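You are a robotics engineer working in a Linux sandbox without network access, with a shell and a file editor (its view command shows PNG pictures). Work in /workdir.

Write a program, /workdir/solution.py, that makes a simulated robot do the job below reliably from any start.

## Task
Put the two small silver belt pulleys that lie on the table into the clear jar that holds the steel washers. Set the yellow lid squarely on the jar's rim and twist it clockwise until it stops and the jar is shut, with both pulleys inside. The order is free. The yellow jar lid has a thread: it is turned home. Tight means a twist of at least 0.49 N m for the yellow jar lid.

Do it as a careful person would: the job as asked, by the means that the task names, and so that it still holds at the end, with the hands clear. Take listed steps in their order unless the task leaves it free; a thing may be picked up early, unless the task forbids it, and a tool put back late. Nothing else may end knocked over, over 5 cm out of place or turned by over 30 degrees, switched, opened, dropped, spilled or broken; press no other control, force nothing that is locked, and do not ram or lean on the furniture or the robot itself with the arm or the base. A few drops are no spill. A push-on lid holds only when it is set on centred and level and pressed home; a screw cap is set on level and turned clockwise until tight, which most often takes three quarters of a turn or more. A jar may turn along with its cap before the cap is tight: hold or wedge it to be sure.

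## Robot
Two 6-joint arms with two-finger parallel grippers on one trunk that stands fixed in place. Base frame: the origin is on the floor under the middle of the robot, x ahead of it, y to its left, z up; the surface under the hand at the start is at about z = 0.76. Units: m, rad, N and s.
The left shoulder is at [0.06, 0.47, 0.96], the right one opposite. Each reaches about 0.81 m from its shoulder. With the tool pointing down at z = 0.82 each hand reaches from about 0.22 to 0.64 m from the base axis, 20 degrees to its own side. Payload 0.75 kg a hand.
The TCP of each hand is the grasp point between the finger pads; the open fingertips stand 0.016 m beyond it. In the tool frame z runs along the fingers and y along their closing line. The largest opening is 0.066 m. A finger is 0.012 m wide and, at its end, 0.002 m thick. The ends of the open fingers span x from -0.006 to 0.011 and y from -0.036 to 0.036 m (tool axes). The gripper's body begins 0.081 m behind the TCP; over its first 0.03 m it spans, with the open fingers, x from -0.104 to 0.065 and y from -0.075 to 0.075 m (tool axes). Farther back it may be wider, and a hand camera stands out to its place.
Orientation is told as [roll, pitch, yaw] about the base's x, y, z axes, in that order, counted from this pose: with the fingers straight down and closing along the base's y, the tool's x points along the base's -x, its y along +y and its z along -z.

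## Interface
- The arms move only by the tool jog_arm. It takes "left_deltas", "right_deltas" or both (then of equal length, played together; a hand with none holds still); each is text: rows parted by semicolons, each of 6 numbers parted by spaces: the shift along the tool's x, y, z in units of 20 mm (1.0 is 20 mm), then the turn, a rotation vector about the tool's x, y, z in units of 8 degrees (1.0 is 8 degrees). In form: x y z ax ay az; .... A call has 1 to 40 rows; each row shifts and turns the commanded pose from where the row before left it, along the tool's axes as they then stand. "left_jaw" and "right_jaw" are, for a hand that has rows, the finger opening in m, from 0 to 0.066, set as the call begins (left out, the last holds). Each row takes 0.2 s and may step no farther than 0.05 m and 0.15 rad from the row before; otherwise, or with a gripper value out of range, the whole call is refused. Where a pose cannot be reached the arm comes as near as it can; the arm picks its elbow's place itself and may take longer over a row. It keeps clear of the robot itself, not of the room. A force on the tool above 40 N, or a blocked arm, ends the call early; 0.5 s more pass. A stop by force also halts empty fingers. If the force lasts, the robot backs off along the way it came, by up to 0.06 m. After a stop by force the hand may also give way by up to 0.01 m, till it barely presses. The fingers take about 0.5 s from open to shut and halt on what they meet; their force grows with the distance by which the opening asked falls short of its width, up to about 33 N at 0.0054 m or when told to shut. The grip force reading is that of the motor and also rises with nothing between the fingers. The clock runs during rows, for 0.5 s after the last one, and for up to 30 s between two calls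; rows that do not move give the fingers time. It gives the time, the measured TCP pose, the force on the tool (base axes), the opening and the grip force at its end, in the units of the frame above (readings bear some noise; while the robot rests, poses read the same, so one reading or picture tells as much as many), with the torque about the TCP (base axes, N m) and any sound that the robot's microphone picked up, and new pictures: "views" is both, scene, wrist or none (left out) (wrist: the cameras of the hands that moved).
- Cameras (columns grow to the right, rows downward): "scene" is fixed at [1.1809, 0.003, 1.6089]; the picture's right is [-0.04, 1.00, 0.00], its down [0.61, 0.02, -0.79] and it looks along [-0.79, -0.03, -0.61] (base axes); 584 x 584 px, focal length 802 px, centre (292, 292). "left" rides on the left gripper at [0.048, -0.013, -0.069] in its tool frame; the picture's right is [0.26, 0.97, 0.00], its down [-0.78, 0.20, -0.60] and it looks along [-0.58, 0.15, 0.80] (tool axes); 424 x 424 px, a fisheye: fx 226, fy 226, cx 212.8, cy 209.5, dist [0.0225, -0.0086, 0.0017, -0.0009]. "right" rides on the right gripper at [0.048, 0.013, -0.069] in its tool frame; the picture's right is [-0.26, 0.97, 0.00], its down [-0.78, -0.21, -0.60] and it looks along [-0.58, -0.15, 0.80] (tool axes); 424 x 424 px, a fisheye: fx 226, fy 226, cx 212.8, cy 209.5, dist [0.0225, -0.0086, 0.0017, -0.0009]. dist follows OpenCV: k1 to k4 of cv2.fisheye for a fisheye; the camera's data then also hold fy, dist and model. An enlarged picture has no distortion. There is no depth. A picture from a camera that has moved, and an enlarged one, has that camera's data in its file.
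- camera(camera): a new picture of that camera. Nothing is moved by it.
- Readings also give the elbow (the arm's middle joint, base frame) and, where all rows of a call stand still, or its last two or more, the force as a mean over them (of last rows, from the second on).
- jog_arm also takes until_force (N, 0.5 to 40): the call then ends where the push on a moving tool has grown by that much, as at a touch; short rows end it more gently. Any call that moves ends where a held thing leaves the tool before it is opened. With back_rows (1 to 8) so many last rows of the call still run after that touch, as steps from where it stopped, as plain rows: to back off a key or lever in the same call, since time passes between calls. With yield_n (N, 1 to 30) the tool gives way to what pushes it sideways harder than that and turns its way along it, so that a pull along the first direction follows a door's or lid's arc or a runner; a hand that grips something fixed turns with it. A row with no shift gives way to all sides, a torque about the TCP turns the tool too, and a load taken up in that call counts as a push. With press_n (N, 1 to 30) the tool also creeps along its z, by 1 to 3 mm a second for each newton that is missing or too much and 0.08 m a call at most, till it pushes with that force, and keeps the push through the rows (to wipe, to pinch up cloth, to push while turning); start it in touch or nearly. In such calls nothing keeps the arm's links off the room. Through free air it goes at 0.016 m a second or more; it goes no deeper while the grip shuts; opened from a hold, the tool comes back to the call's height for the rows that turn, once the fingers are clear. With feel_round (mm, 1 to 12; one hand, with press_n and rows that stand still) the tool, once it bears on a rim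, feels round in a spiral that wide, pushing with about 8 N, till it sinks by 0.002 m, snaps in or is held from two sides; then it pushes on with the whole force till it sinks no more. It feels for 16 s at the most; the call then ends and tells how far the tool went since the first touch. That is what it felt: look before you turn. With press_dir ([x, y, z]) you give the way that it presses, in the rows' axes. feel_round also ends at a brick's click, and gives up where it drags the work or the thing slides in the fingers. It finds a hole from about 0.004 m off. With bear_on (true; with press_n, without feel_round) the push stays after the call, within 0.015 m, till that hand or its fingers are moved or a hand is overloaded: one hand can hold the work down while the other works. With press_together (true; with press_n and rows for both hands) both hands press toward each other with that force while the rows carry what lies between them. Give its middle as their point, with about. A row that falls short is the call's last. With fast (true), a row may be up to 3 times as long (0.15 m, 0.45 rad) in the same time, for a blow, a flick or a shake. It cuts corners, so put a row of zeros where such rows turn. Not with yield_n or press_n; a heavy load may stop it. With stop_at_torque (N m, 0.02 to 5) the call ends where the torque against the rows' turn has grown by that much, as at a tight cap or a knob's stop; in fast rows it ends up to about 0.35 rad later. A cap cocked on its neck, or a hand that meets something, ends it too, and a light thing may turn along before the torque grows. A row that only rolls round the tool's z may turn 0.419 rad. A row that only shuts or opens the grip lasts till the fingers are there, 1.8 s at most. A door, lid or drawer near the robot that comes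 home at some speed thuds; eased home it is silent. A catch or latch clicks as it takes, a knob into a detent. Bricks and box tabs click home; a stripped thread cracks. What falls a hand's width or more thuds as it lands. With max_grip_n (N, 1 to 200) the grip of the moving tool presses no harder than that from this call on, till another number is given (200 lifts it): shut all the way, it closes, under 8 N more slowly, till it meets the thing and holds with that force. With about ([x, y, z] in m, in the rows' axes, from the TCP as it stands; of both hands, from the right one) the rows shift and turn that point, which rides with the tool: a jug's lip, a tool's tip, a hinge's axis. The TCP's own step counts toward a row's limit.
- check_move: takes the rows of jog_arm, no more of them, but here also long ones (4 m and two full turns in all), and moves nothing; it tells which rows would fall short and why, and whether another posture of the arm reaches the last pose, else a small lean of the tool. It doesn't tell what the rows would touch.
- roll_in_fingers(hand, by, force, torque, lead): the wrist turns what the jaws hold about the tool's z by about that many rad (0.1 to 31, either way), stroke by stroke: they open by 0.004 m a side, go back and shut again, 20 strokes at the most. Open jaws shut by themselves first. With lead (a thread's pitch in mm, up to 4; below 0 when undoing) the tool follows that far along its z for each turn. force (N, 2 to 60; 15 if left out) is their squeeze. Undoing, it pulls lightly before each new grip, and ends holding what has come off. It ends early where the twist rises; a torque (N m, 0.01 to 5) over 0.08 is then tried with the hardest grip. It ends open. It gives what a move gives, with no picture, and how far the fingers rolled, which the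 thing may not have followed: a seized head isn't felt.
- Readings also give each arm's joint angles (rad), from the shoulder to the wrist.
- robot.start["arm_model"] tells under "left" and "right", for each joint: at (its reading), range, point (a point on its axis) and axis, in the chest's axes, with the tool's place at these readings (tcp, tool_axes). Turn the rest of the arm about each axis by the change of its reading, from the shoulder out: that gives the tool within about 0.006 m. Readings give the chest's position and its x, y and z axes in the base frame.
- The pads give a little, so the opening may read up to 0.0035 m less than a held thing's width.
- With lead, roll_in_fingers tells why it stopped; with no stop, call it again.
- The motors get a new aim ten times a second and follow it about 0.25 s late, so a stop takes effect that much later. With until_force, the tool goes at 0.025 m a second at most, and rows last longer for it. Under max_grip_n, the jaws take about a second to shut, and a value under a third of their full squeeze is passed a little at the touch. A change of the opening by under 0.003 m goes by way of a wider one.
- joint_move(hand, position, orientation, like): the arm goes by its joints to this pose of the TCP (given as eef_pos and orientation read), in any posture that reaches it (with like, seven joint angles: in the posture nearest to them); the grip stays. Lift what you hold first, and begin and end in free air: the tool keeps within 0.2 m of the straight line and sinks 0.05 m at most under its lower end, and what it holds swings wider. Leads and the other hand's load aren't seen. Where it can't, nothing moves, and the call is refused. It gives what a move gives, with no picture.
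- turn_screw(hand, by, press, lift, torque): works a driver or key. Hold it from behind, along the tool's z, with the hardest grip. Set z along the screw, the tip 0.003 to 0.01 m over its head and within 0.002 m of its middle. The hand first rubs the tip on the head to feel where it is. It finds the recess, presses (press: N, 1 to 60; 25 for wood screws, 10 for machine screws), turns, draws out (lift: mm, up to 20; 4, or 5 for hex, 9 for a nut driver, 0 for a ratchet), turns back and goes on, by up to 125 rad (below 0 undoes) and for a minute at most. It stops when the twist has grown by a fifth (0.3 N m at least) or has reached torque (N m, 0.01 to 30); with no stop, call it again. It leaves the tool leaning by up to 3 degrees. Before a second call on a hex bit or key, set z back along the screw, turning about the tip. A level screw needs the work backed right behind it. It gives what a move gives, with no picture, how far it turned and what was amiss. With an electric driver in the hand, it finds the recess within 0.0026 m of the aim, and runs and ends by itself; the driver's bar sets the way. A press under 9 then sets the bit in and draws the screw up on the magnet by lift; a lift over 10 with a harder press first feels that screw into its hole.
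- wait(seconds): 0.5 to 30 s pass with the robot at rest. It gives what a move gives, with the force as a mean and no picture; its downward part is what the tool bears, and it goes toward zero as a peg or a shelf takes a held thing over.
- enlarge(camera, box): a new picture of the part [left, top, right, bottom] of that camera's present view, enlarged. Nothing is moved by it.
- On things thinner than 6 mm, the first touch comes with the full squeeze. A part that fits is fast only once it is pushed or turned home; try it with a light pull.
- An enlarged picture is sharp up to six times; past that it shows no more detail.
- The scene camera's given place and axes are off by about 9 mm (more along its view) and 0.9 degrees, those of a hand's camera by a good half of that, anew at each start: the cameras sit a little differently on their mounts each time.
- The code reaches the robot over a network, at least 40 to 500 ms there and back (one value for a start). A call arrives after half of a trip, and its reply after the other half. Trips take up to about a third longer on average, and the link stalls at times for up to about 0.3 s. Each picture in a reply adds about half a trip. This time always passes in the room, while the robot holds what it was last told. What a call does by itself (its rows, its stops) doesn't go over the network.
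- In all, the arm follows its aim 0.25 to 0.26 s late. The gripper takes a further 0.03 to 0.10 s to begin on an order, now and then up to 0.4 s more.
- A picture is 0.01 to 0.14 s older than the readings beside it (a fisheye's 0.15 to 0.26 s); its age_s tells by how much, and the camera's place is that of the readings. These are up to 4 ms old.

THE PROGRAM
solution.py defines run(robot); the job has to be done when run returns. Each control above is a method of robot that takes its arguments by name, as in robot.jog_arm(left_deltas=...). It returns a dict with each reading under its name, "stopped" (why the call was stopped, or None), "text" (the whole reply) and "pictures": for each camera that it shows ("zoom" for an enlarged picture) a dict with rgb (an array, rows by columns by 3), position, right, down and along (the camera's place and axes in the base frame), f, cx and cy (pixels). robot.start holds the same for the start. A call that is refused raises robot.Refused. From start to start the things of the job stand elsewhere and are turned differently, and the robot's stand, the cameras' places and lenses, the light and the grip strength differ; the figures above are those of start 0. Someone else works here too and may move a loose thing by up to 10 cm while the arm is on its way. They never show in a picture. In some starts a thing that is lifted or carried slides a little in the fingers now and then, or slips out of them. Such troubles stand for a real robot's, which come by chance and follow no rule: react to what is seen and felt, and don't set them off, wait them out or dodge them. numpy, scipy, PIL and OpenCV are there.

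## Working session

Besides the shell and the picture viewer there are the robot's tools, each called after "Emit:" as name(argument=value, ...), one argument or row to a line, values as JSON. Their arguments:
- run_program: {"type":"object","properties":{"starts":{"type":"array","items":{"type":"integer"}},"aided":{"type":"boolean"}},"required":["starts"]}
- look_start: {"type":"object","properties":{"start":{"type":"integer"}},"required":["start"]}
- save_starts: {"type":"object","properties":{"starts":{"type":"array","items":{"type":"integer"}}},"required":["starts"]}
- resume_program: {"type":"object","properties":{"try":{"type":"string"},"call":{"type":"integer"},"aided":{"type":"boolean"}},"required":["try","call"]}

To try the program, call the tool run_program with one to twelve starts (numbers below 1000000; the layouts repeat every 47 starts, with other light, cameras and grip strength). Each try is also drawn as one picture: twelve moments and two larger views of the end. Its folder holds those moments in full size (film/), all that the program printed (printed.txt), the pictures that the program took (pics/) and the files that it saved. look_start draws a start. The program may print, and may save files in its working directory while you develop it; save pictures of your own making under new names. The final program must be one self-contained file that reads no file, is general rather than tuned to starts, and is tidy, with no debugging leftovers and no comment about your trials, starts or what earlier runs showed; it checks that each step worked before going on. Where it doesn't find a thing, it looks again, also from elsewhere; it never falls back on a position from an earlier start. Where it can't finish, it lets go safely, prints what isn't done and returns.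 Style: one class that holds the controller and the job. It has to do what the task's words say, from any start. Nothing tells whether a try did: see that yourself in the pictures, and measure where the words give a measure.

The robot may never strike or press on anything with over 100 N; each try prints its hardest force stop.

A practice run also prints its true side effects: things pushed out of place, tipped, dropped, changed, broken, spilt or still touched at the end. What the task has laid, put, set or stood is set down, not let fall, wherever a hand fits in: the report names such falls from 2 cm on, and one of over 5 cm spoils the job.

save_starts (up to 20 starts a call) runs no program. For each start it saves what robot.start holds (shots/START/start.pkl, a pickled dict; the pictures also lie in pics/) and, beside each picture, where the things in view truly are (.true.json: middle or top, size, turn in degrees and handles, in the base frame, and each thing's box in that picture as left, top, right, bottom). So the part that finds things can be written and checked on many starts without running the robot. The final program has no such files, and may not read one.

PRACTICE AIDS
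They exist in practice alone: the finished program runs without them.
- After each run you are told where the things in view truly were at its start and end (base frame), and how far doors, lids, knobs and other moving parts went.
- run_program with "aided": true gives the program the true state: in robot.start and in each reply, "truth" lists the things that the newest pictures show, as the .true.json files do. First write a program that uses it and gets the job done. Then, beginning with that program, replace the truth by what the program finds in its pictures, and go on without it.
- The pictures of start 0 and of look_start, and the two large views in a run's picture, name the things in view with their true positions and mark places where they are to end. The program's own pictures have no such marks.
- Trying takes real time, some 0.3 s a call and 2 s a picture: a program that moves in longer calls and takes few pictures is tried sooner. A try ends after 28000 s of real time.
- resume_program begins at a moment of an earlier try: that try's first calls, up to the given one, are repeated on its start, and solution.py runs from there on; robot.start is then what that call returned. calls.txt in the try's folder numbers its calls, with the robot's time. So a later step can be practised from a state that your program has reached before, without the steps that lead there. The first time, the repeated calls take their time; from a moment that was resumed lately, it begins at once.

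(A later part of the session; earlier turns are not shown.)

```bash
cd /workdir; ls runs/027_start137; sed -n '/> cap/,$p' runs/027_start137/trace.txt | cut -c1-260 | head -80; cat runs/027_start137/printed.txt | tail -20
```

```text
calls.txt
film
film.png
log.pkl
pics
printed.txt
solution.py
trace.txt
149 166.5 > cap
149 166.5 > locate lid
149 166.5 > locate jar
149 166.5 > locate jar
149 166.5 > locate lid
149 166.5 > fetch right lid [ 0.3369 -0.024   0.8322]
149 166.5 > survey right lid
      errors [  1.  -4.   7. -42.  19.  36.   3.   3.  -1.  -6.   5.   7. -10.   6.  -7.]
150 169.3    mv r err [ 0.9 -0.9 -1.6] [ 0.5125 -0.1736  0.9234] z[-0.   0.1] F[-21.4, -14.0, -4.2] T[0.16, -0.44, -0.02] o0.0036
152 169.3    see r lid zoom  True [ 0.5115 -0.1731  0.7599] rel [ 0.1 -0.6 -0.3]
152 169.3 > plan_grip right lid [ 0.3369 -0.024   0.8322]
      plan z [ 0.  0. -1.] x [-0.8356 -0.5494  0.    ]
152 169.3 > take right lid
153 171.4    mv r err [ 0.9 -1.1 -3.1] [ 0.5124 -0.1742  0.9019] z[-0.  -0.2] F[3.3, 1.8, 6.1] T[-0.19, 0.47, 0.01] o0.0655
154 173.0    mv r err [-1.1 -0.5 -2.5] [ 0.5104 -0.1736  0.8163] z[-0.2  0. ] F[4.1, 1.5, 6.2] T[-0.18, 0.45, 0.03] o0.0655
156 173.0    see r lid zoom  True [ 0.5113 -0.173   0.7598] rel [-0.4 -0.  -0.3]
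156 173.0 > lower right [ 0.5113 -0.173   0.7848]
157 174.2    nd r [-0.8 -0.1 27.2] lag -3.7 [ 0.5105 -0.1731  0.812 ] z[-0.3 -0. ] F[1.0, -0.9, 6.0] T[-0.21, 0.43, 0.04] o0.0655 0.03
158 175.1    nd r [-1.1 -0.1 22.9] lag -4.0 [ 0.5102 -0.1731  0.8077] z[-0.4 -0.1] F[-3.5, -2.9, 4.9] T[-0.2, 0.43, -0.03] o0.0655 0.01
159 176.1    nd r [ 0.5  0.9 17.1] lag -5.8 [ 0.5118 -0.1721  0.8019] z[0.1 0.1] F[-1.1, -1.2, 3.8] T[0.05, 0.03, 0.0] o0.0655 -0.02
160 176.9    nd r [ 0.7  1.  16.5] lag -2.4 [ 0.512  -0.172   0.8013] z[0.1 0.1] F[3.6, 2.9, 5.3] T[-0.19, 0.46, 0.01] o0.0655 -0.01
161 177.8    nd r [-0.2 -0.5 11.7] lag -3.1 [ 0.5111 -0.1735  0.7965] z[ 0.1 -0.1] F[3.5, 2.2, 5.2] T[-0.17, 0.46, 0.01] o0.0655 0.0
162 178.6    nd r [-1.1 -1.3  6. ] lag -4.9 [ 0.5102 -0.1743  0.7908] z[-0.2 -0.3] F[-3.5, -3.1, 5.1] T[-0.16, 0.44, -0.03] o0.0655 -0.01
163 179.4    nd r [-0.2  0.2  3. ] lag -3.9 [ 0.5112 -0.1728  0.7878] z[0. 0.] F[0.0, -0.3, 5.4] T[-0.35, 0.31, 0.03] o0.0655 0.02
164 180.3    nd r [-0.2  0.4 -0.3] lag -4.2 [ 0.5111 -0.1726  0.7845] z[-0.  0.] F[-1.4, 0.1, 4.7] T[-0.34, 0.34, 0.05] o0.0655 0.02
      = lower -0.00027234999432279583
       [ 0.5111 -0.1726  0.7841] z[-0.  0.] F[-1.8, -1.4, 6.4] T[-0.11, 0.35, 0.05] o0.0514
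166 184.7    mv r err [-0.3  0.6 -3.1] [ 0.5108 -0.172   0.9019] z[ 0. -0.] F[-0.5, -0.3, -9.5] T[0.18, -0.44, -0.04] o0.0514
167 187.4    mv r err [ 1.  -0.9 -0.1] [ 0.3717 -0.0059  0.9049] z[2.5 4. ] F[-14.1, -22.1, -2.9] T[0.41, -0.16, 0.0] o0.0514
169 187.4    see r jar zoom  True [ 0.3367 -0.0241  0.7603] rel [-0.5 -0.1  0.1]
169 187.4 > check_hold right
170 187.4    see r lid fish  True [ 0.3734 -0.0046  0.8804] rel [ 0.2 -1.   0.3]
      = check_hold True
171 189.2    mv r err [ 0.6 -0.4 -3. ] [ 0.3432 -0.0269  0.9114] z[-8.8  5. ] F[14.5, 21.1, -2.2] T[0.24, -0.33, -0.1] o0.0514
172 190.3    mv r err [ 1.4 -2.8 -2.3] [ 0.3441 -0.0293  0.896 ] z[-8.9  5.2] F[-3.2, -3.8, 3.7] T[-0.26, 0.11, 0.11] o0.0514
172 190.3 > lower right [ 0.3427 -0.0265  0.8784]
173 191.3    nd r [ 1.7 -1.3 15.3] lag -1.7 [ 0.3444 -0.0278  0.8937] z[-8.9  5.5] F[0.4, -0.3, 6.3] T[-0.45, 0.18, 0.11] o0.0514 0.03
174 192.1    nd r [-0.6 -0.6 10.5] lag -2.7 [ 0.3421 -0.0271  0.8889] z[-9.4  6. ] F[3.7, 3.2, 5.8] T[-0.43, 0.22, 0.09] o0.0514 -0.02
175 193.0    nd r [-0.  -0.1  5.6] lag -3.7 [ 0.3426 -0.0266  0.884 ] z[-9.4  5.8] F[0.0, 0.5, 5.6] T[-0.42, 0.2, 0.11] o0.0514 0.02
176 193.8    nd r [0.2 0.5 1.4] lag -3.9 [ 0.3429 -0.026   0.8798] z[-9.5  5.8] F[-1.2, -3.3, 3.9] T[-0.41, 0.21, 0.08] o0.0514 -0.03
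177 194.6    nd r [0.1 0.7 0.5] lag -3.4 [ 0.3428 -0.0258  0.8789] z[-9.6  5.9] F[5.1, 5.8, 9.6] T[-0.52, 0.29, 0.11] o0.0514 -0.02
      = lower 0.000480695126367392
178 195.4    nd r [ 2.6 -1.4 -2.4] lag -3.3 [ 0.3411 -0.0253  0.878 ] z[-9.9  6. ] F[5.8, 5.2, 8.7] T[-0.64, 0.34, 0.2] o0.0514 0.01
179 196.3    nd r [ 1.1 -0.1 -2.2] lag -2.0 [ 0.3395 -0.024   0.8782] z[-10.4   6.5] F[0.9, 0.4, 8.0] T[-0.37, 0.15, 0.08] o0.0514 0.0
180 197.1    nd r [ 0.   0.3 -2.6] lag -1.1 [ 0.3385 -0.0236  0.8778] z[-10.7   6.7] F[-3.6, -5.3, 5.8] T[-0.09, -0.12, -0.02] o0.0514 0.01
181 197.9    nd r [-0.8  0.5 -9.8] lag -7.0 [ 0.3384 -0.0239  0.8707] z[-7.   4.3] F[6.8, 8.8, 4.1] T[-0.23, 0.33, 0.1] o0.0514 0.0
182 198.8    nd r [  0.2  -0.1 -11.6] lag -7.7 [ 0.3385 -0.0239  0.869 ] z[-4.3  2.4] F[5.5, 7.4, 3.7] T[-0.26, 0.33, 0.08] o0.0514 0.02
183 199.6    nd r [  0.5  -0.2 -13.8] lag -8.7 [ 0.3378 -0.0234  0.8669] z[-2.3  1.4] F[6.8, 9.8, 3.4] T[-0.29, 0.34, 0.08] o0.0514 0.0
184 200.4    nd r [  0.7  -0.8 -16.8] lag -10.6 [ 0.3371 -0.0235  0.8639] z[-0.4  0.3] F[7.1, 10.2, 2.9] T[-0.34, 0.36, 0.01] o0.0514 0.0
185 201.3    nd r [  0.2  -0.9 -18. ] lag -10.5 [ 0.3366 -0.0235  0.8627] z[ 0.1 -0.1] F[-2.8, -6.5, -0.2] T[0.06, 0.07, 0.01] o0.0514 0.06
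185 201.3 > lower right [ 0.3364 -0.0226  0.8446]
186 202.1    nd r [ 0.2  0.1 15.8] lag -8.7 [ 0.3366 -0.0225  0.8605] z[0.4 0.3] F[5.6, 7.8, 3.6] T[-0.35, 0.24, 0.04] o0.0514 0.0
187 203.0    nd r [-0.1 -0.1 13.2] lag -7.3 [ 0.3363 -0.0227  0.8578] z[0.5 0.4] F[5.4, 7.7, 5.1] T[-0.4, 0.27, 0.04] o0.0514 0.03
188 203.8    nd r [ 0.5  0.5 12.5] lag -4.0 [ 0.3369 -0.0221  0.8571] z[0.7 0.7] F[3.2, 3.4, 7.5] T[-0.44, 0.2, -0.04] o0.0514 -0.01
189 204.6    nd r [ 0.5  0.5 12.3] lag -0.2 [ 0.3369 -0.0221  0.8569] z[0.7 0.8] F[9.5, 12.8, 15.0] T[-0.67, 0.26, 0.03] o0.0514 0.02
190 205.5    nd r  lag -8.5 [ 0.3368 -0.0222  0.857 ] z[0.7 0.8] F[-1.5, -1.8, 1.8] T[0.51, -0.45, -0.01] o0.0514 0.0
      = lower 0.012253372034208065
190 205.5 > let_go right 0.066
       [ 0.3359 -0.0227  0.857 ] z[0.5 0.6] F[-2.8, -4.3, 1.1] T[0.25, -0.31, 0.0] o0.0663
   ## 192 ['heard: thud, thud']
192 208.9    mv r err [-0.2 -1.5 -2.4] [ 0.3357 -0.0242  0.9026] z[0.4 0.4] F[0.0, 0.2, -9.0] T[0.35, -0.26, 0.02] o0.0663
192 208.9 > thread
192 208.9 > locate jar
192 208.9 > survey right jar
      errors [  1.  -4.   8. -43.  18.  36.   3.   4.  -0.  -6.   5.   7. -10.   6.  -7.]
193 210.6    mv r err [-0.2 -0.2  0.1] [ 0.3364 -0.0238  0.9251] z[-0. -0.] F[-2.1, -2.1, -8.7] T[0.28, -0.33, -0.04] o0.0663
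195 213.4    mv r err [-1.   0.5 -1.8] [ 0.3014 -0.0017  0.9232] z[-0.1 -0.1] F[-9.6, -21.1, -3.1] T[0.48, -0.1, -0.01] o0.0663
197 218.0    mv r err [ 0.9 -1.2 -1. ] [ 0.3719 -0.0459  0.924 ] z[ 0.1 -0.2] F[-15.2, -19.8, -4.3] T[0.36, -0.35, -0.04] o0.0663
198 218.0 !! thread RuntimeError('lost sight of the jar')
198 218.0 > recover
199 219.5    mv r err [ 0.1 -1.3 -1.6] [ 0.372  -0.0472  0.9434] z[ 0.3 -0.5] F[-0.3, 0.2, -8.6] T[0.39, -0.22, 0.01] o0.0663
201 222.8 > thread
201 222.8 > locate jar
202 227.2    mv r err [ 0.3  1.9 -0.7] [ 0.3499 -0.04    0.9643] z[0.1 0.1] F[-13.7, -20.0, -7.0] T[0.31, -0.34, -0.07] o0.0663
205 230.8 > overview
      found {}
207 235.6    mv r err [-0.4 -0.5 -0.6] [ 0.3141 -0.0176  0.9644] z[0.  0.1] F[-11.0, -20.9, -5.0] T[0.33, -0.32, -0.04] o0.0663
209 237.7    mv r err [-0.3 -1.6 -3.5] [ 0.4237 -0.0543  0.9615] z[ 9.  11.3] F[17.4, 19.6, 2.2] T[-0.33, 0.31, 0.03] o0.0663
211 240.1    mv r err [-0.5 -0.  -3. ] [ 0.3112 -0.1592  0.962 ] z[-0.1 -0.2] F[11.8, 13.8, -1.8] T[0.37, -0.22, 0.02] o0.0663
213 242.3    mv r err [-0.3 -1.  -1.3] [ 0.4467 -0.1623  0.9637] z[ 0.3 -0.2] F[-15.9, -12.1, -5.7] T[0.36, -0.29, -0.05] o0.0663
Trouble: the first pulley has moved
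Trouble: lost sight of the jar
Trouble: the jar is nowhere to be seen
Trouble: the jar is nowhere to be seen
Trouble: the jar is nowhere to be seen
Trouble: the jar is nowhere to be seen
Not done: the lid isn't screwed down; the lid isn't tight; the jar isn't seen standing in its place
```

```bash
cd /workdir/dev; sed -n 1,480p job.py
```

```text
"""Puts two belt pulleys into the jar of washers and screws its yellow lid tight."""
import itertools
import warnings
from collections import namedtuple

import cv2
import numpy as np
from scipy.ndimage import gaussian_filter1d, grey_closing
from scipy.optimize import least_squares
from scipy.spatial.transform import Rotation

HANDS = ("left", "right")
PULLEYS = ("first pulley", "second pulley")
UP = np.array([0.0, 0.0, 1.0])
LEVEL = 1 - UP
FINGERS_DOWN = np.diag([-1.0, 1.0, -1.0])
TABLE = 0.76
CRUISE = TABLE + 0.145       # TCP height at which a hand and its load clear the jar
DECK = (0.2, 0.84)           # front and top of the robot's own deck
OPEN = 0.066
JOINTS = [0, 1, 3, 4, 5, 6]  # the joints of the arm model that move
WRIST_TO_TCP = 0.2
WRIST_REACH = 0.568          # farther out the elbow is so straight that friction trips the force stop
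SLANT_REACH = 0.67           # level distance from the shoulder with the fingers leaning outward
PLUMB_REACH = 0.54           # ... with the fingers straight down
MEETING = np.array([0.43, 0.12, TABLE + 0.052])  # where the left hand offers the jar to the right one
SEAT = 0.072                 # height of the seated lid's lower edge above the jar's foot
HOOK = 0.18                  # tilt at which the lid is hooked over the neck
THREAD = 4.55                # how far the lid turns on the jar from seated to tight
TOUCH = 8.0                  # N as read: more than the joints' friction shows on the way down
TIGHT = 0.78                 # N m as read: well above the 0.49 asked, for friction shows in the reading

# Radius and height of each kind of thing.
SIZE = {"pulley": (0.009, 0.016), "lid": (0.027, 0.030),
        "jar": (0.029, 0.096), "capped jar": (0.029, 0.102)}
# What the cameras measure of it (top disc, whole lid, yellow neck ring, ring and lid), as level
# circles from the lowest up: radius, and height above the thing's foot.
OUTLINE = {"pulley": [(0.00907, 0.016)], "lid": [(0.0266, 0.0002), (0.0266, 0.0296)],
           "jar": [(0.0251, 0.0657)], "capped jar": [(0.026, 0.0645), (0.0266, 0.0715), (0.0266, 0.1008)]}
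# How far below its top a thing is held, and at which z of the tool.
HOLD = {"pulley": (0.007, 0.011), "lid": (0.011, 0.006),
        "jar": (0.011, 0.006), "capped jar": (0.012, 0.005)}
OPENING = {"pulley": 0.04, "lid": OPEN, "jar": OPEN, "capped jar": OPEN}
# Straight edges of a shut finger as its hand's camera sees them: both ends (tool frame), samples.
FINGER_EDGES = [((0.00887, 0.00278, 0.01405), (0.01500, 0.01625, -0.01640), 14),
                ((0.00655, -0.00002, 0.01585), (0.00072, -0.00009, 0.01570), 5),
                ((-0.00233, 0.00020, 0.01260), (-0.02609, 0.00690, -0.05307), 16)]
# Expected size of an arm's errors: joint zeros, base shift, shift and turn of the camera mount.
ARM_DOUBT = [0.013, 0.007, 0.008, 0.04, 0.035, 0.06] + [0.006] * 3 + [0.0045, 0.003, 0.006] + [0.006] * 3

# A thing in a hand: its foot in the tool frame, and the tool's axes and its foot when it was taken.
Hold = namedtuple("Hold", "name offset rot origin")


def turn(vector):
    return cv2.Rodrigues(np.asarray(vector, float))[0]


def turn_vector(matrix):
    return Rotation.from_matrix(matrix).as_rotvec()


def attitude(heading, lean):
    """Tool axes with a level closing line and the fingers leaning from the plumb toward heading."""
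    return turn(UP * heading) @ turn([0, -lean, 0]) @ FINGERS_DOWN


def apart(a, b):
    return np.linalg.norm((np.asarray(a) - b)[..., :2], axis=-1)


def unit(vectors):
    return vectors / (np.linalg.norm(vectors, axis=-1, keepdims=True) + 1e-12)


def lens_gain(picture, angle):
    return 1 + sum(k * angle ** (2 * i + 2) for i, k in enumerate(picture["dist"]))


def project(picture, camera, points):
    """Pixels at which a camera (place, axes) sees the points."""
    local = (points - camera[0]) @ camera[1]
    if picture.get("model") == "fisheye":
        aside = np.hypot(local[..., 0], local[..., 1]) + 1e-12
        angle = np.arctan2(aside, local[..., 2]).clip(0, 1.6)
        scale = angle * lens_gain(picture, angle) / aside
    else:
        scale = 1 / np.maximum(local[..., 2], 1e-3)
    focal = [picture["f"], picture.get("fy", picture["f"])]
    return local[..., :2] * scale[..., None] * focal + [picture["cx"] - 0.5, picture["cy"] - 0.5]


def sight_line(picture, camera, pixel):
    focal = [picture["f"], picture.get("fy", picture["f"])]
    flat = (pixel + 0.5 - [picture["cx"], picture["cy"]]) / focal
    if picture.get("model") == "fisheye":
        angle = np.linalg.norm(flat)
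        flat = unit(flat) * np.tan(angle / lens_gain(picture, angle))
    return camera[1] @ unit(np.r_[flat, 1])


def given_camera(picture):
    axes = np.array([picture["right"], picture["down"], picture["along"]], float).T
    return np.array(picture["position"], float), Rotation.from_matrix(axes).as_matrix()


def sample(image, pixels):
    return cv2.remap(image.astype(np.float32), pixels.astype(np.float32), None, cv2.INTER_LINEAR)


def disc(radius, hole=-1):
    size = int(radius)
    distance = np.hypot(*np.mgrid[-size:size + 1, -size:size + 1])
    return ((distance <= radius) & (distance > hole)).astype(np.uint8)


def mean_over(image, shape):
    return cv2.filter2D(image.astype(np.float32), -1, shape / np.float32(shape.sum()))


def yellowness(image):
    red, green, blue = np.moveaxis(image.astype(np.float32), -1, 0)
    return (green - blue - 0.7 * np.abs(red - green)) / (330 - np.abs(green + blue - 300))


class JarJob:
    """Controller and job. One Kalman filter holds the errors of both arms and the places of the
    things; each look through a hand's camera refines it. A step that fails raises RuntimeError."""

    def __init__(self, robot):
        self.robot = robot
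        self.reading = robot.start
        self.kind = {"lid": "lid", "jar": "jar", PULLEYS[0]: "pulley", PULLEYS[1]: "pulley"}
        self.part = {hand: np.arange(15) + 15 * i for i, hand in enumerate(HANDS)}
        self.part.update({name: np.arange(3) + 30 + 3 * i for i, name in enumerate(self.kind)})
        self.state = np.zeros(42)
        self.cov = np.diag(np.r_[ARM_DOUBT, ARM_DOUBT, np.ones(12)] ** 2)
        self.standing = {}   # things whose place is known, and whether a hand's camera has seen them there
        self.cleared = []    # places from which things were taken
        self.surveyed = set()
        self.done = set()
        self.home = None     # where the jar stood before a hand took it
        self.detour = 0.0    # how far round a thing the hand goes when a step is tried again
        self.excess = 0.0    # how much farther the lid has been turned than its thread takes
        self.arm, self.shoulder, self.mount, self.joints, self.command = {}, {}, {}, {}, {}
        self.side = {hand: np.zeros(6, int) for hand in HANDS}
        self.held = dict.fromkeys(HANDS)
        for hand in HANDS:
            model, chest = robot.start["arm_model"][hand], np.array(robot.start["chest position"])
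            arm = {key: np.array(model[key], float)[JOINTS] for key in ("at", "range", "point", "axis")}
            arm.update(point=arm["point"] + chest, axis=unit(arm["axis"]), tcp=model["tcp"] + chest,
                       axes=Rotation.from_matrix(np.transpose(model["tool_axes"])).as_matrix())
            self.arm[hand], self.shoulder[hand] = arm, arm["point"][1]
            pos, rot = self.command[hand] = self.read_pose(hand)
            place, axes = given_camera(robot.start["pictures"][hand])
            self.mount[hand] = rot.T @ (place - pos), rot.T @ axes
        self.take_in(robot.start)

    # ---- kinematics ----

    def forward(self, hand, joints):
        """Place, axes and Jacobian of the tool."""
        arm, rot, shift, axes, points = self.arm[hand], np.eye(3), np.zeros(3), [], []
        for axis, point, angle in zip(arm["axis"], arm["point"], joints - arm["at"]):
            axes.append(rot @ axis)
            points.append(rot @ point + shift)
            rot = rot @ turn(axis * angle)
            shift = points[-1] - rot @ point
        pos = rot @ arm["tcp"] + shift
        return pos, rot @ arm["axes"], np.hstack([np.cross(axes, pos - points), axes]).T

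    def inverse(self, hand, pos, rot, joints):
        for _ in range(40):
            at, axes, jacobian = self.forward(hand, joints)
            miss = np.r_[pos - at, turn_vector(rot @ axes.T)]
            if np.abs(miss).max() < 1e-6:
                break
            step = np.linalg.solve(jacobian.T @ jacobian + 1e-6 * np.eye(6), jacobian.T @ miss)
            joints = joints + step / max(1, np.abs(step).max() / 0.4)
        return joints

    def read_pose(self, hand):
        rot = Rotation.from_euler("xyz", self.reading[hand + "_orientation"]).as_matrix()
        return np.array(self.reading[hand + "_eef_pos"], float), rot @ FINGERS_DOWN

    def tool(self, hand, errors=None):
        """Where the tool truly is."""
        errors = self.value(hand) if errors is None else errors
        pos, rot, _ = self.forward(hand, self.joints[hand] + errors[:6])
        return pos + errors[6:9], rot

    def lens(self, hand, slip):
        """The hand's camera in the tool frame."""
        return self.mount[hand][0] + slip[:3], turn(slip[3:]) @ self.mount[hand][1]

    def camera(self, hand, errors=None):
        errors = self.value(hand) if errors is None else errors
        (pos, rot), (place, axes) = self.tool(hand, errors), self.lens(hand, errors[9:])
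        return pos + rot @ place, rot @ axes

    def joints_for(self, hand, pos, rot, near):
        """The joint readings at which the tool truly has this pose."""
        errors = self.value(hand)
        return self.inverse(hand, pos - errors[6:9], rot, near + errors[:6]) - errors[:6]

    def bearing(self, hand, pos):
        away = pos - self.shoulder[hand]
        return np.arctan2(away[1], away[0])

    def posture(self, hand, pos, rot, pitch=1.3):
        """Joint readings for a pose, elbow up, or None if it is out of easy reach."""
        arm = self.arm[hand]
        if np.linalg.norm(pos - WRIST_TO_TCP * rot[:, 2] - self.shoulder[hand]) > WRIST_REACH:
            return None
        near = np.array([self.bearing(hand, pos) * arm["axis"][0, 2], 0.6, 1.1, 0, pitch, 0])
        joints = self.joints_for(hand, pos, rot, near)
        joints[5] = (joints[5] + np.pi) % (2 * np.pi) - np.pi
        room = np.minimum(joints - arm["range"][:, 0], arm["range"][:, 1] - joints).min()
        return joints if room > 0.06 and abs(joints[3]) < 1.2 and joints[4] / pitch > 0.2 else None

    # ---- motion ----

    def take_in(self, reply):
        self.reading = reply
        for hand in HANDS:
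            near = np.array(reply[hand + "_joint angles"], float)[JOINTS]
            self.joints[hand] = self.inverse(hand, *self.read_pose(hand), near)

    def jog(self, hand, poses=(), rest=0, jaw=None, **options):
        """Leads the commanded pose through the poses and then rests for some rows."""
        rows, (pos, rot) = [], self.command[hand]
        for next_pos, next_rot in poses:
            shift, swing = next_pos - pos, turn_vector(rot.T @ next_rot)
            count = int(max(np.linalg.norm(shift) / 0.049, np.linalg.norm(swing) / 0.149)) + 1
            for i in range(count):
                axes = rot @ turn(swing * i / count)
                rows.append(np.r_[axes.T @ shift / 0.02, np.degrees(swing) / 8] / count)
            pos, rot = next_pos, next_rot
        rows += [np.zeros(6)] * rest
        if jaw is not None:
            options[hand + "_jaw"] = jaw
        for batch in np.array_split(rows, (len(rows) + 39) // 40):
            options[hand + "_deltas"] = "; ".join(" ".join("%.5f" % v for v in row) for row in batch)
            self.take_in(self.robot.jog_arm(**options))
            if self.reading["stopped"]:
                self.command[hand] = self.read_pose(hand)
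                raise RuntimeError(self.reading["stopped"])
        self.command[hand] = pos, rot

    def lead(self, hand, pos):
        """How far each joint's command must lead to overcome friction, on its present side."""
        lift = 0.006 + 0.072 * apart(pos, self.shoulder[hand])
        leads = np.array([[-0.003, -lift, -0.015, -0.003, -0.004, -0.003],
                          [0.003, -0.002, 0.002, 0.003, 0.004, 0.003]])
        return leads[self.side[hand], np.arange(6)]

    def move(self, hand, pos, rot=None, step=0.025, roll=0.0, **options):
        """Goes straight to a true pose; roll is the part of the turn that the last joint makes."""
        start, axes = self.tool(hand)
        rot = axes if rot is None else rot
        swing = turn_vector(axes.T @ rot @ turn(-UP * roll))
        count = int(max(np.linalg.norm(pos - start) / step, (np.linalg.norm(swing) + abs(roll)) / 0.12)) + 1
        joints = latest = self.joints[hand]
        poses = []
        for share in np.arange(1, count + 1) / count:
            at = start + (pos - start) * share
            joints = self.joints_for(hand, at, axes @ turn(swing * share) @ turn(UP * roll * share), joints)
            going = np.abs(joints - latest) > 0.0007
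            self.side[hand] = np.where(going, joints > latest, self.side[hand])
            latest = np.where(going, joints, latest)
            poses.append(self.forward(hand, joints + self.lead(hand, at))[:2])
        self.jog(hand, poses, rest=1, **options)

    def nudge(self, hand, toward=None, down=0.0, spin=(0, 0, 0)):
        """A small step down, round the tool's axes, and sideways to the plumb line through toward.
        The wrist makes that correction, since its joints have the least friction."""
        pos, rot = self.command[hand]
        miss = np.zeros(3) if toward is None else (toward - self.tool(hand)[0]).clip(-0.003, 0.003) * LEVEL
        swung = turn(0.7 * np.cross(rot[:, 2], miss) / WRIST_TO_TCP) @ rot
        self.jog(hand, [(pos + WRIST_TO_TCP * (swung - rot)[:, 2] - down * UP, swung @ turn(spin))])

    def lower(self, hand, pos):
        """Creeps down to pos, or until something bears the hand; tells how far above pos it ends."""
        lags = []
        for _ in range(30):
            at = self.tool(hand)[0]
            lags.append(at[2] - self.command[hand][0][2])
            if lags[-1] - min(lags[-3:]) > 0.0048 and self.reading[hand + "_wrist_force"][2] > TOUCH:
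                self.nudge(hand, down=min(lags[-4:]) - lags[-1])
                break
            if at[2] - pos[2] < (0.0008 if apart(at, pos) < 0.0012 else -0.001):
                break
            self.nudge(hand, pos, np.clip(at[2] - pos[2], 0, 0.004))
        return at[2] - pos[2]

    def rise(self, hand, height=CRUISE):
        pos = self.tool(hand)[0]
        if pos[2] < height - 0.006:
            self.move(hand, np.r_[pos[:2], height], step=0.015)

    def travel(self, hand, pos, rot, **options):
        """Rises to the height of pos, or to cruising height, and then goes over to that pose."""
        self.rise(hand, min(pos[2], CRUISE))
        self.move(hand, pos, rot, roll=self.roll_to(hand, pos, rot), **options)

    def roll_to(self, hand, pos, rot):
        """The turn about the tool's z that the last joint makes on the way to a pose."""
        arm, goal = self.arm[hand], self.posture(hand, pos, rot)
        if goal is None:
            raise RuntimeError("the %s hand can't reach far enough" % hand)
        return (goal[5] - self.joints[hand][5]) * np.sign(arm["axis"][5] @ arm["axes"][:, 2])

    def swing_to(self, hand, joints):
        """Changes the posture in free air, which also tells the commanded pose anew."""
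        pos, rot, _ = self.forward(hand, joints)
        with warnings.catch_warnings():
            warnings.simplefilter("ignore")
            angles = Rotation.from_matrix(rot @ FINGERS_DOWN).as_euler("xyz")
        self.take_in(self.robot.joint_move(hand=hand, position=pos.tolist(), orientation=angles.tolist(),
                                           like=np.insert(joints, 2, 0).tolist()))
        self.command[hand] = self.read_pose(hand) if self.reading["stopped"] else (pos, rot)
        if self.reading["stopped"]:
            raise RuntimeError(self.reading["stopped"])

    def park(self, hand):
        """Takes an empty hand out of the way, with its fingers open."""
        pos = self.shoulder[hand] + [0.25, 0, 0.1]
        if np.linalg.norm(self.tool(hand)[0] - pos) > 0.04:
            self.rise(hand, CRUISE + 0.04)
            self.jog(hand, rest=3, jaw=OPEN)
            self.swing_to(hand, self.posture(hand, pos, attitude(0, 0.3)))

    # ---- the filter ----

    def value(self, name):
        return self.state[self.part[name]]

    def assume(self, name, foot, doubt=(0.03, 0.03, 0.0003)):
        """Forgets where a thing was and takes it to be about here."""
        index = self.part[name]
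        self.state[index] = foot
        self.cov[index], self.cov[:, index] = 0, 0
        self.cov[index, index] = np.square(doubt)

    def absorb(self, index, misfit):
        """Iterated Kalman update by a whitened misfit; refuses one that contradicts the state."""
        prior, cov = self.state[index], self.cov[np.ix_(index, index)]
        guess = prior
        for _ in range(3):
            miss = misfit(guess)
            slope = np.array([misfit(guess + nudge) - miss for nudge in 1e-5 * np.eye(len(index))]).T / 1e-5
            surprise = slope @ (guess - prior) - miss
            weight = np.linalg.inv(slope @ cov @ slope.T + np.eye(len(miss)))
            guess = prior + cov @ slope.T @ weight @ surprise
        if surprise @ weight @ surprise > 45:
            return False
        cross = self.cov[:, index] @ slope.T
        self.state = self.state + cross @ weight @ surprise
        self.cov = self.cov - cross @ weight @ cross.T
        self.cov = (self.cov + self.cov.T) / 2
        return True

    # ---- vision ----

    def fit_mount(self, hand, pictures):
        """Finds how the camera sits on the hand from the edges of the open fingers."""
        edges = 0
        for picture in pictures:
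            image = cv2.GaussianBlur(np.log(picture["rgb"].astype(np.float32) + 15), (0, 0), 1)
            down, right = np.gradient(image, axis=(0, 1))
            tensor = np.stack([right * right, 2 * right * down, down * down], -1).sum(2)
            strength = np.sqrt(tensor[..., 0] + tensor[..., 2]) + 0.03
            edges += tensor / (strength * cv2.dilate(strength, disc(2)) * len(pictures))[..., None]
        finger = np.vstack([np.linspace(*edge) for edge in FINGER_EDGES]) + [0, OPEN / 2, 0]
        along = np.vstack([[np.subtract(end, start)] * count for start, end, count in FINGER_EDGES])
        points, along = (np.vstack([half, half * [1, -1, 1]]) for half in (finger, along))
        lens = self.mount[hand]
        tangent = unit(project(pictures[0], lens, points + 0.01 * along) - project(pictures[0], lens, points))
        normal = tangent[:, ::-1] * [1, -1]
        across, lengthwise = (v[:, [0, 0, 1]] * v[:, [0, 1, 1]] for v in (normal, tangent))

        def pixels(slip):
            return project(pictures[0], self.lens(hand, slip), points)

        shifts = np.mgrid[-15:16, -10:11, -20:21].reshape(3, -1).T * 0.001
        seen = sample(cv2.GaussianBlur(edges, (0, 0), 1.2), project(pictures[0], lens, points - shifts[:, None]))
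        slip = np.r_[shifts[(seen * (across - lengthwise)).sum((1, 2)).argmax()], 0, 0, 0]
        for width in (4, 3, 2):
            lines = pixels(slip)[:, None] + np.linspace(-width, width, 81)[:, None] * normal[:, None]
            response = gaussian_filter1d((sample(edges, lines) * across[:, None]).sum(2), 20 / width)
            best = response.argmax(1)
            found = lines[np.arange(len(best)), best]
            good = (best > 0) & (best < 80) & (response.max(1) > 0.1)
            fit = least_squares(lambda s: np.r_[2 * ((pixels(s) - found) * normal).sum(1)[good], s / ARM_DOUBT[9:]],
                                slip, loss="cauchy", x_scale=0.001)
            slip = fit.x
        if (np.abs(fit.fun[:-6]) < 2).sum() > 0.7 * len(points):
            index = self.part[hand][9:]
            self.state[index] = slip
            self.cov[np.ix_(index, index)] = 2 * np.linalg.inv(fit.jac.T @ fit.jac + 1e4 * np.eye(6))

    @staticmethod
    def silhouette(kind, picture, camera, foot):
        """Evenly spaced points along a thing's outline, relative to its foot.
        From below, that is the top and the sides of the lid's near wall."""
        circles, eye = OUTLINE[kind], camera[0] - foot
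        below, half = eye[2] < circles[-1][1], np.pi
        if below:
            circles, half = circles[-2:], np.arccos(min(circles[-1][0] / apart(eye, 0), 0.9))
        angle = np.arctan2(eye[1], eye[0]) + np.linspace(-half, half, 120, endpoint=False)
        model = np.vstack([np.c_[radius * np.cos(angle), radius * np.sin(angle), np.full(120, level)]
                           for radius, level in circles])
        pixels = project(picture, camera, foot + model)
        hull = cv2.convexHull(pixels.astype(np.float32), returnPoints=False)[:, 0]
        hull = np.r_[0, 120:240, 119] if below else np.r_[hull, hull[0]]
        way = np.r_[0, np.cumsum(np.linalg.norm(np.diff(pixels[hull], axis=0), axis=1))]
        stops = np.linspace(0, way[-1], 60, endpoint=False)
        return np.stack([np.interp(stops, way, column) for column in model[hull].T], 1)

    def search(self, kind, picture, camera, centre, reach):
        """Rough places within reach of centre where a thing of this kind may stand, best first."""
        if kind in ("lid", "capped jar"):
            return self.search_lid(kind, picture, camera, centre, reach)
        steps = np.arange(-reach, reach, 0.001)
        feet = centre + np.stack(np.broadcast_arrays(steps[:, None], steps, 0), -1)
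        plan = sample(picture["rgb"], project(picture, camera, feet + UP * OUTLINE[kind][0][1]))
        if kind == "jar":
            yellow = yellowness(cv2.GaussianBlur(plan, (0, 0), 0.8))
            line = ((cv2.morphologyEx(yellow, cv2.MORPH_TOPHAT, disc(6)) - 0.03) / 0.1).clip(0, 1) * (yellow > 0.08)
            score = np.max([mean_over(line, disc(r + 1.5, r - 1.5)) for r in (23, 25, 27)], 0)
            score -= mean_over(np.maximum(line, yellow > 0.2), disc(17))
        else:
            white = cv2.morphologyEx(np.log(plan.min(2) + 25), cv2.MORPH_TOPHAT, np.ones((31, 31)))
            white = ((white - 0.2) / 0.5).clip(0, 2)
            score = mean_over(white * (plan.min(2) > 0.72 * plan.max(2)), disc(8.5, 3))
            score -= 3 * mean_over(white, disc(26, 16))
        found = []
        while score.max() > 0.25 and len(found) < 12:
            found.append(feet[np.unravel_index(score.argmax(), score.shape)])
            score[apart(feet, found[-1]) < 0.02] = 0
        return found

    def search_lid(self, kind, picture, camera, centre, reach):
        middle = centre + UP * (OUTLINE[kind][0][1] + OUTLINE[kind][-1][1]) / 2
        distance = np.linalg.norm(middle - camera[0])
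        yellow = yellowness(cv2.GaussianBlur(picture["rgb"], (0, 0), 1))
        for operation, radius in ((cv2.MORPH_CLOSE, 0.003), (cv2.MORPH_OPEN, 0.005)):
            yellow = cv2.morphologyEx(yellow, operation, disc(picture["f"] * radius / distance))
        found = []
        for level in (0.3, 0.2, 0.1):
            _, _, stats, middles = cv2.connectedComponentsWithStats((yellow > level).astype(np.uint8))
            for area, pixel in zip(stats[1:, cv2.CC_STAT_AREA], middles[1:]):
                line = sight_line(picture, camera, pixel)
                above = camera[0][2] > middle[2] + 0.04
                length = (middle - camera[0])[2] / line[2] if above else distance
                foot = centre + camera[0] + line * length - middle
                if length > 0 and np.linalg.norm(foot - centre) < reach:
                    rim = project(picture, camera, foot + self.silhouette(kind, picture, camera, foot))
                    shape = cv2.moments(rim.astype(np.float32))
                    filled = area / max(shape["m00"], 1)
                    if not above:
                        centroid = np.array([shape["m10"], shape["m01"]]) / max(shape["m00"], 1)
                        foot = foot + (line - sight_line(picture, camera, centroid)) * length
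                    if 0.4 < filled < 1.6:
                        found.append((abs(filled - 1), foot))
        found = [foot for _, foot in sorted(found, key=lambda entry: entry[0])]
        return [foot for i, foot in enumerate(found) if all(apart(foot, better) > 0.03 for better in found[:i])]

    def trace(self, kind, picture, camera, foot):
        """Finds a thing's outline near this place: model points, their pixels and outward normals.
        None where the picture doesn't show that shape."""
        points = self.silhouette(kind, picture, camera, foot)
        expected = project(picture, camera, foot + points)
        spokes = expected - expected.mean(0)
        size = np.linalg.norm(spokes, axis=1).mean()
        normal = unit(np.roll(expected, -1, 0) - np.roll(expected, 1, 0))[:, ::-1] * [1, -1]
        normal *= np.sign((normal * spokes).sum())
        terms = np.c_[np.ones(len(points)), spokes]
        basis = (terms[:, :, None] * normal[:, None]).reshape(-1, 6)
        stiffness = np.diag(np.array([size, size, 0.02, 0.02, 0.02, 0.02]) ** -2.0)
```

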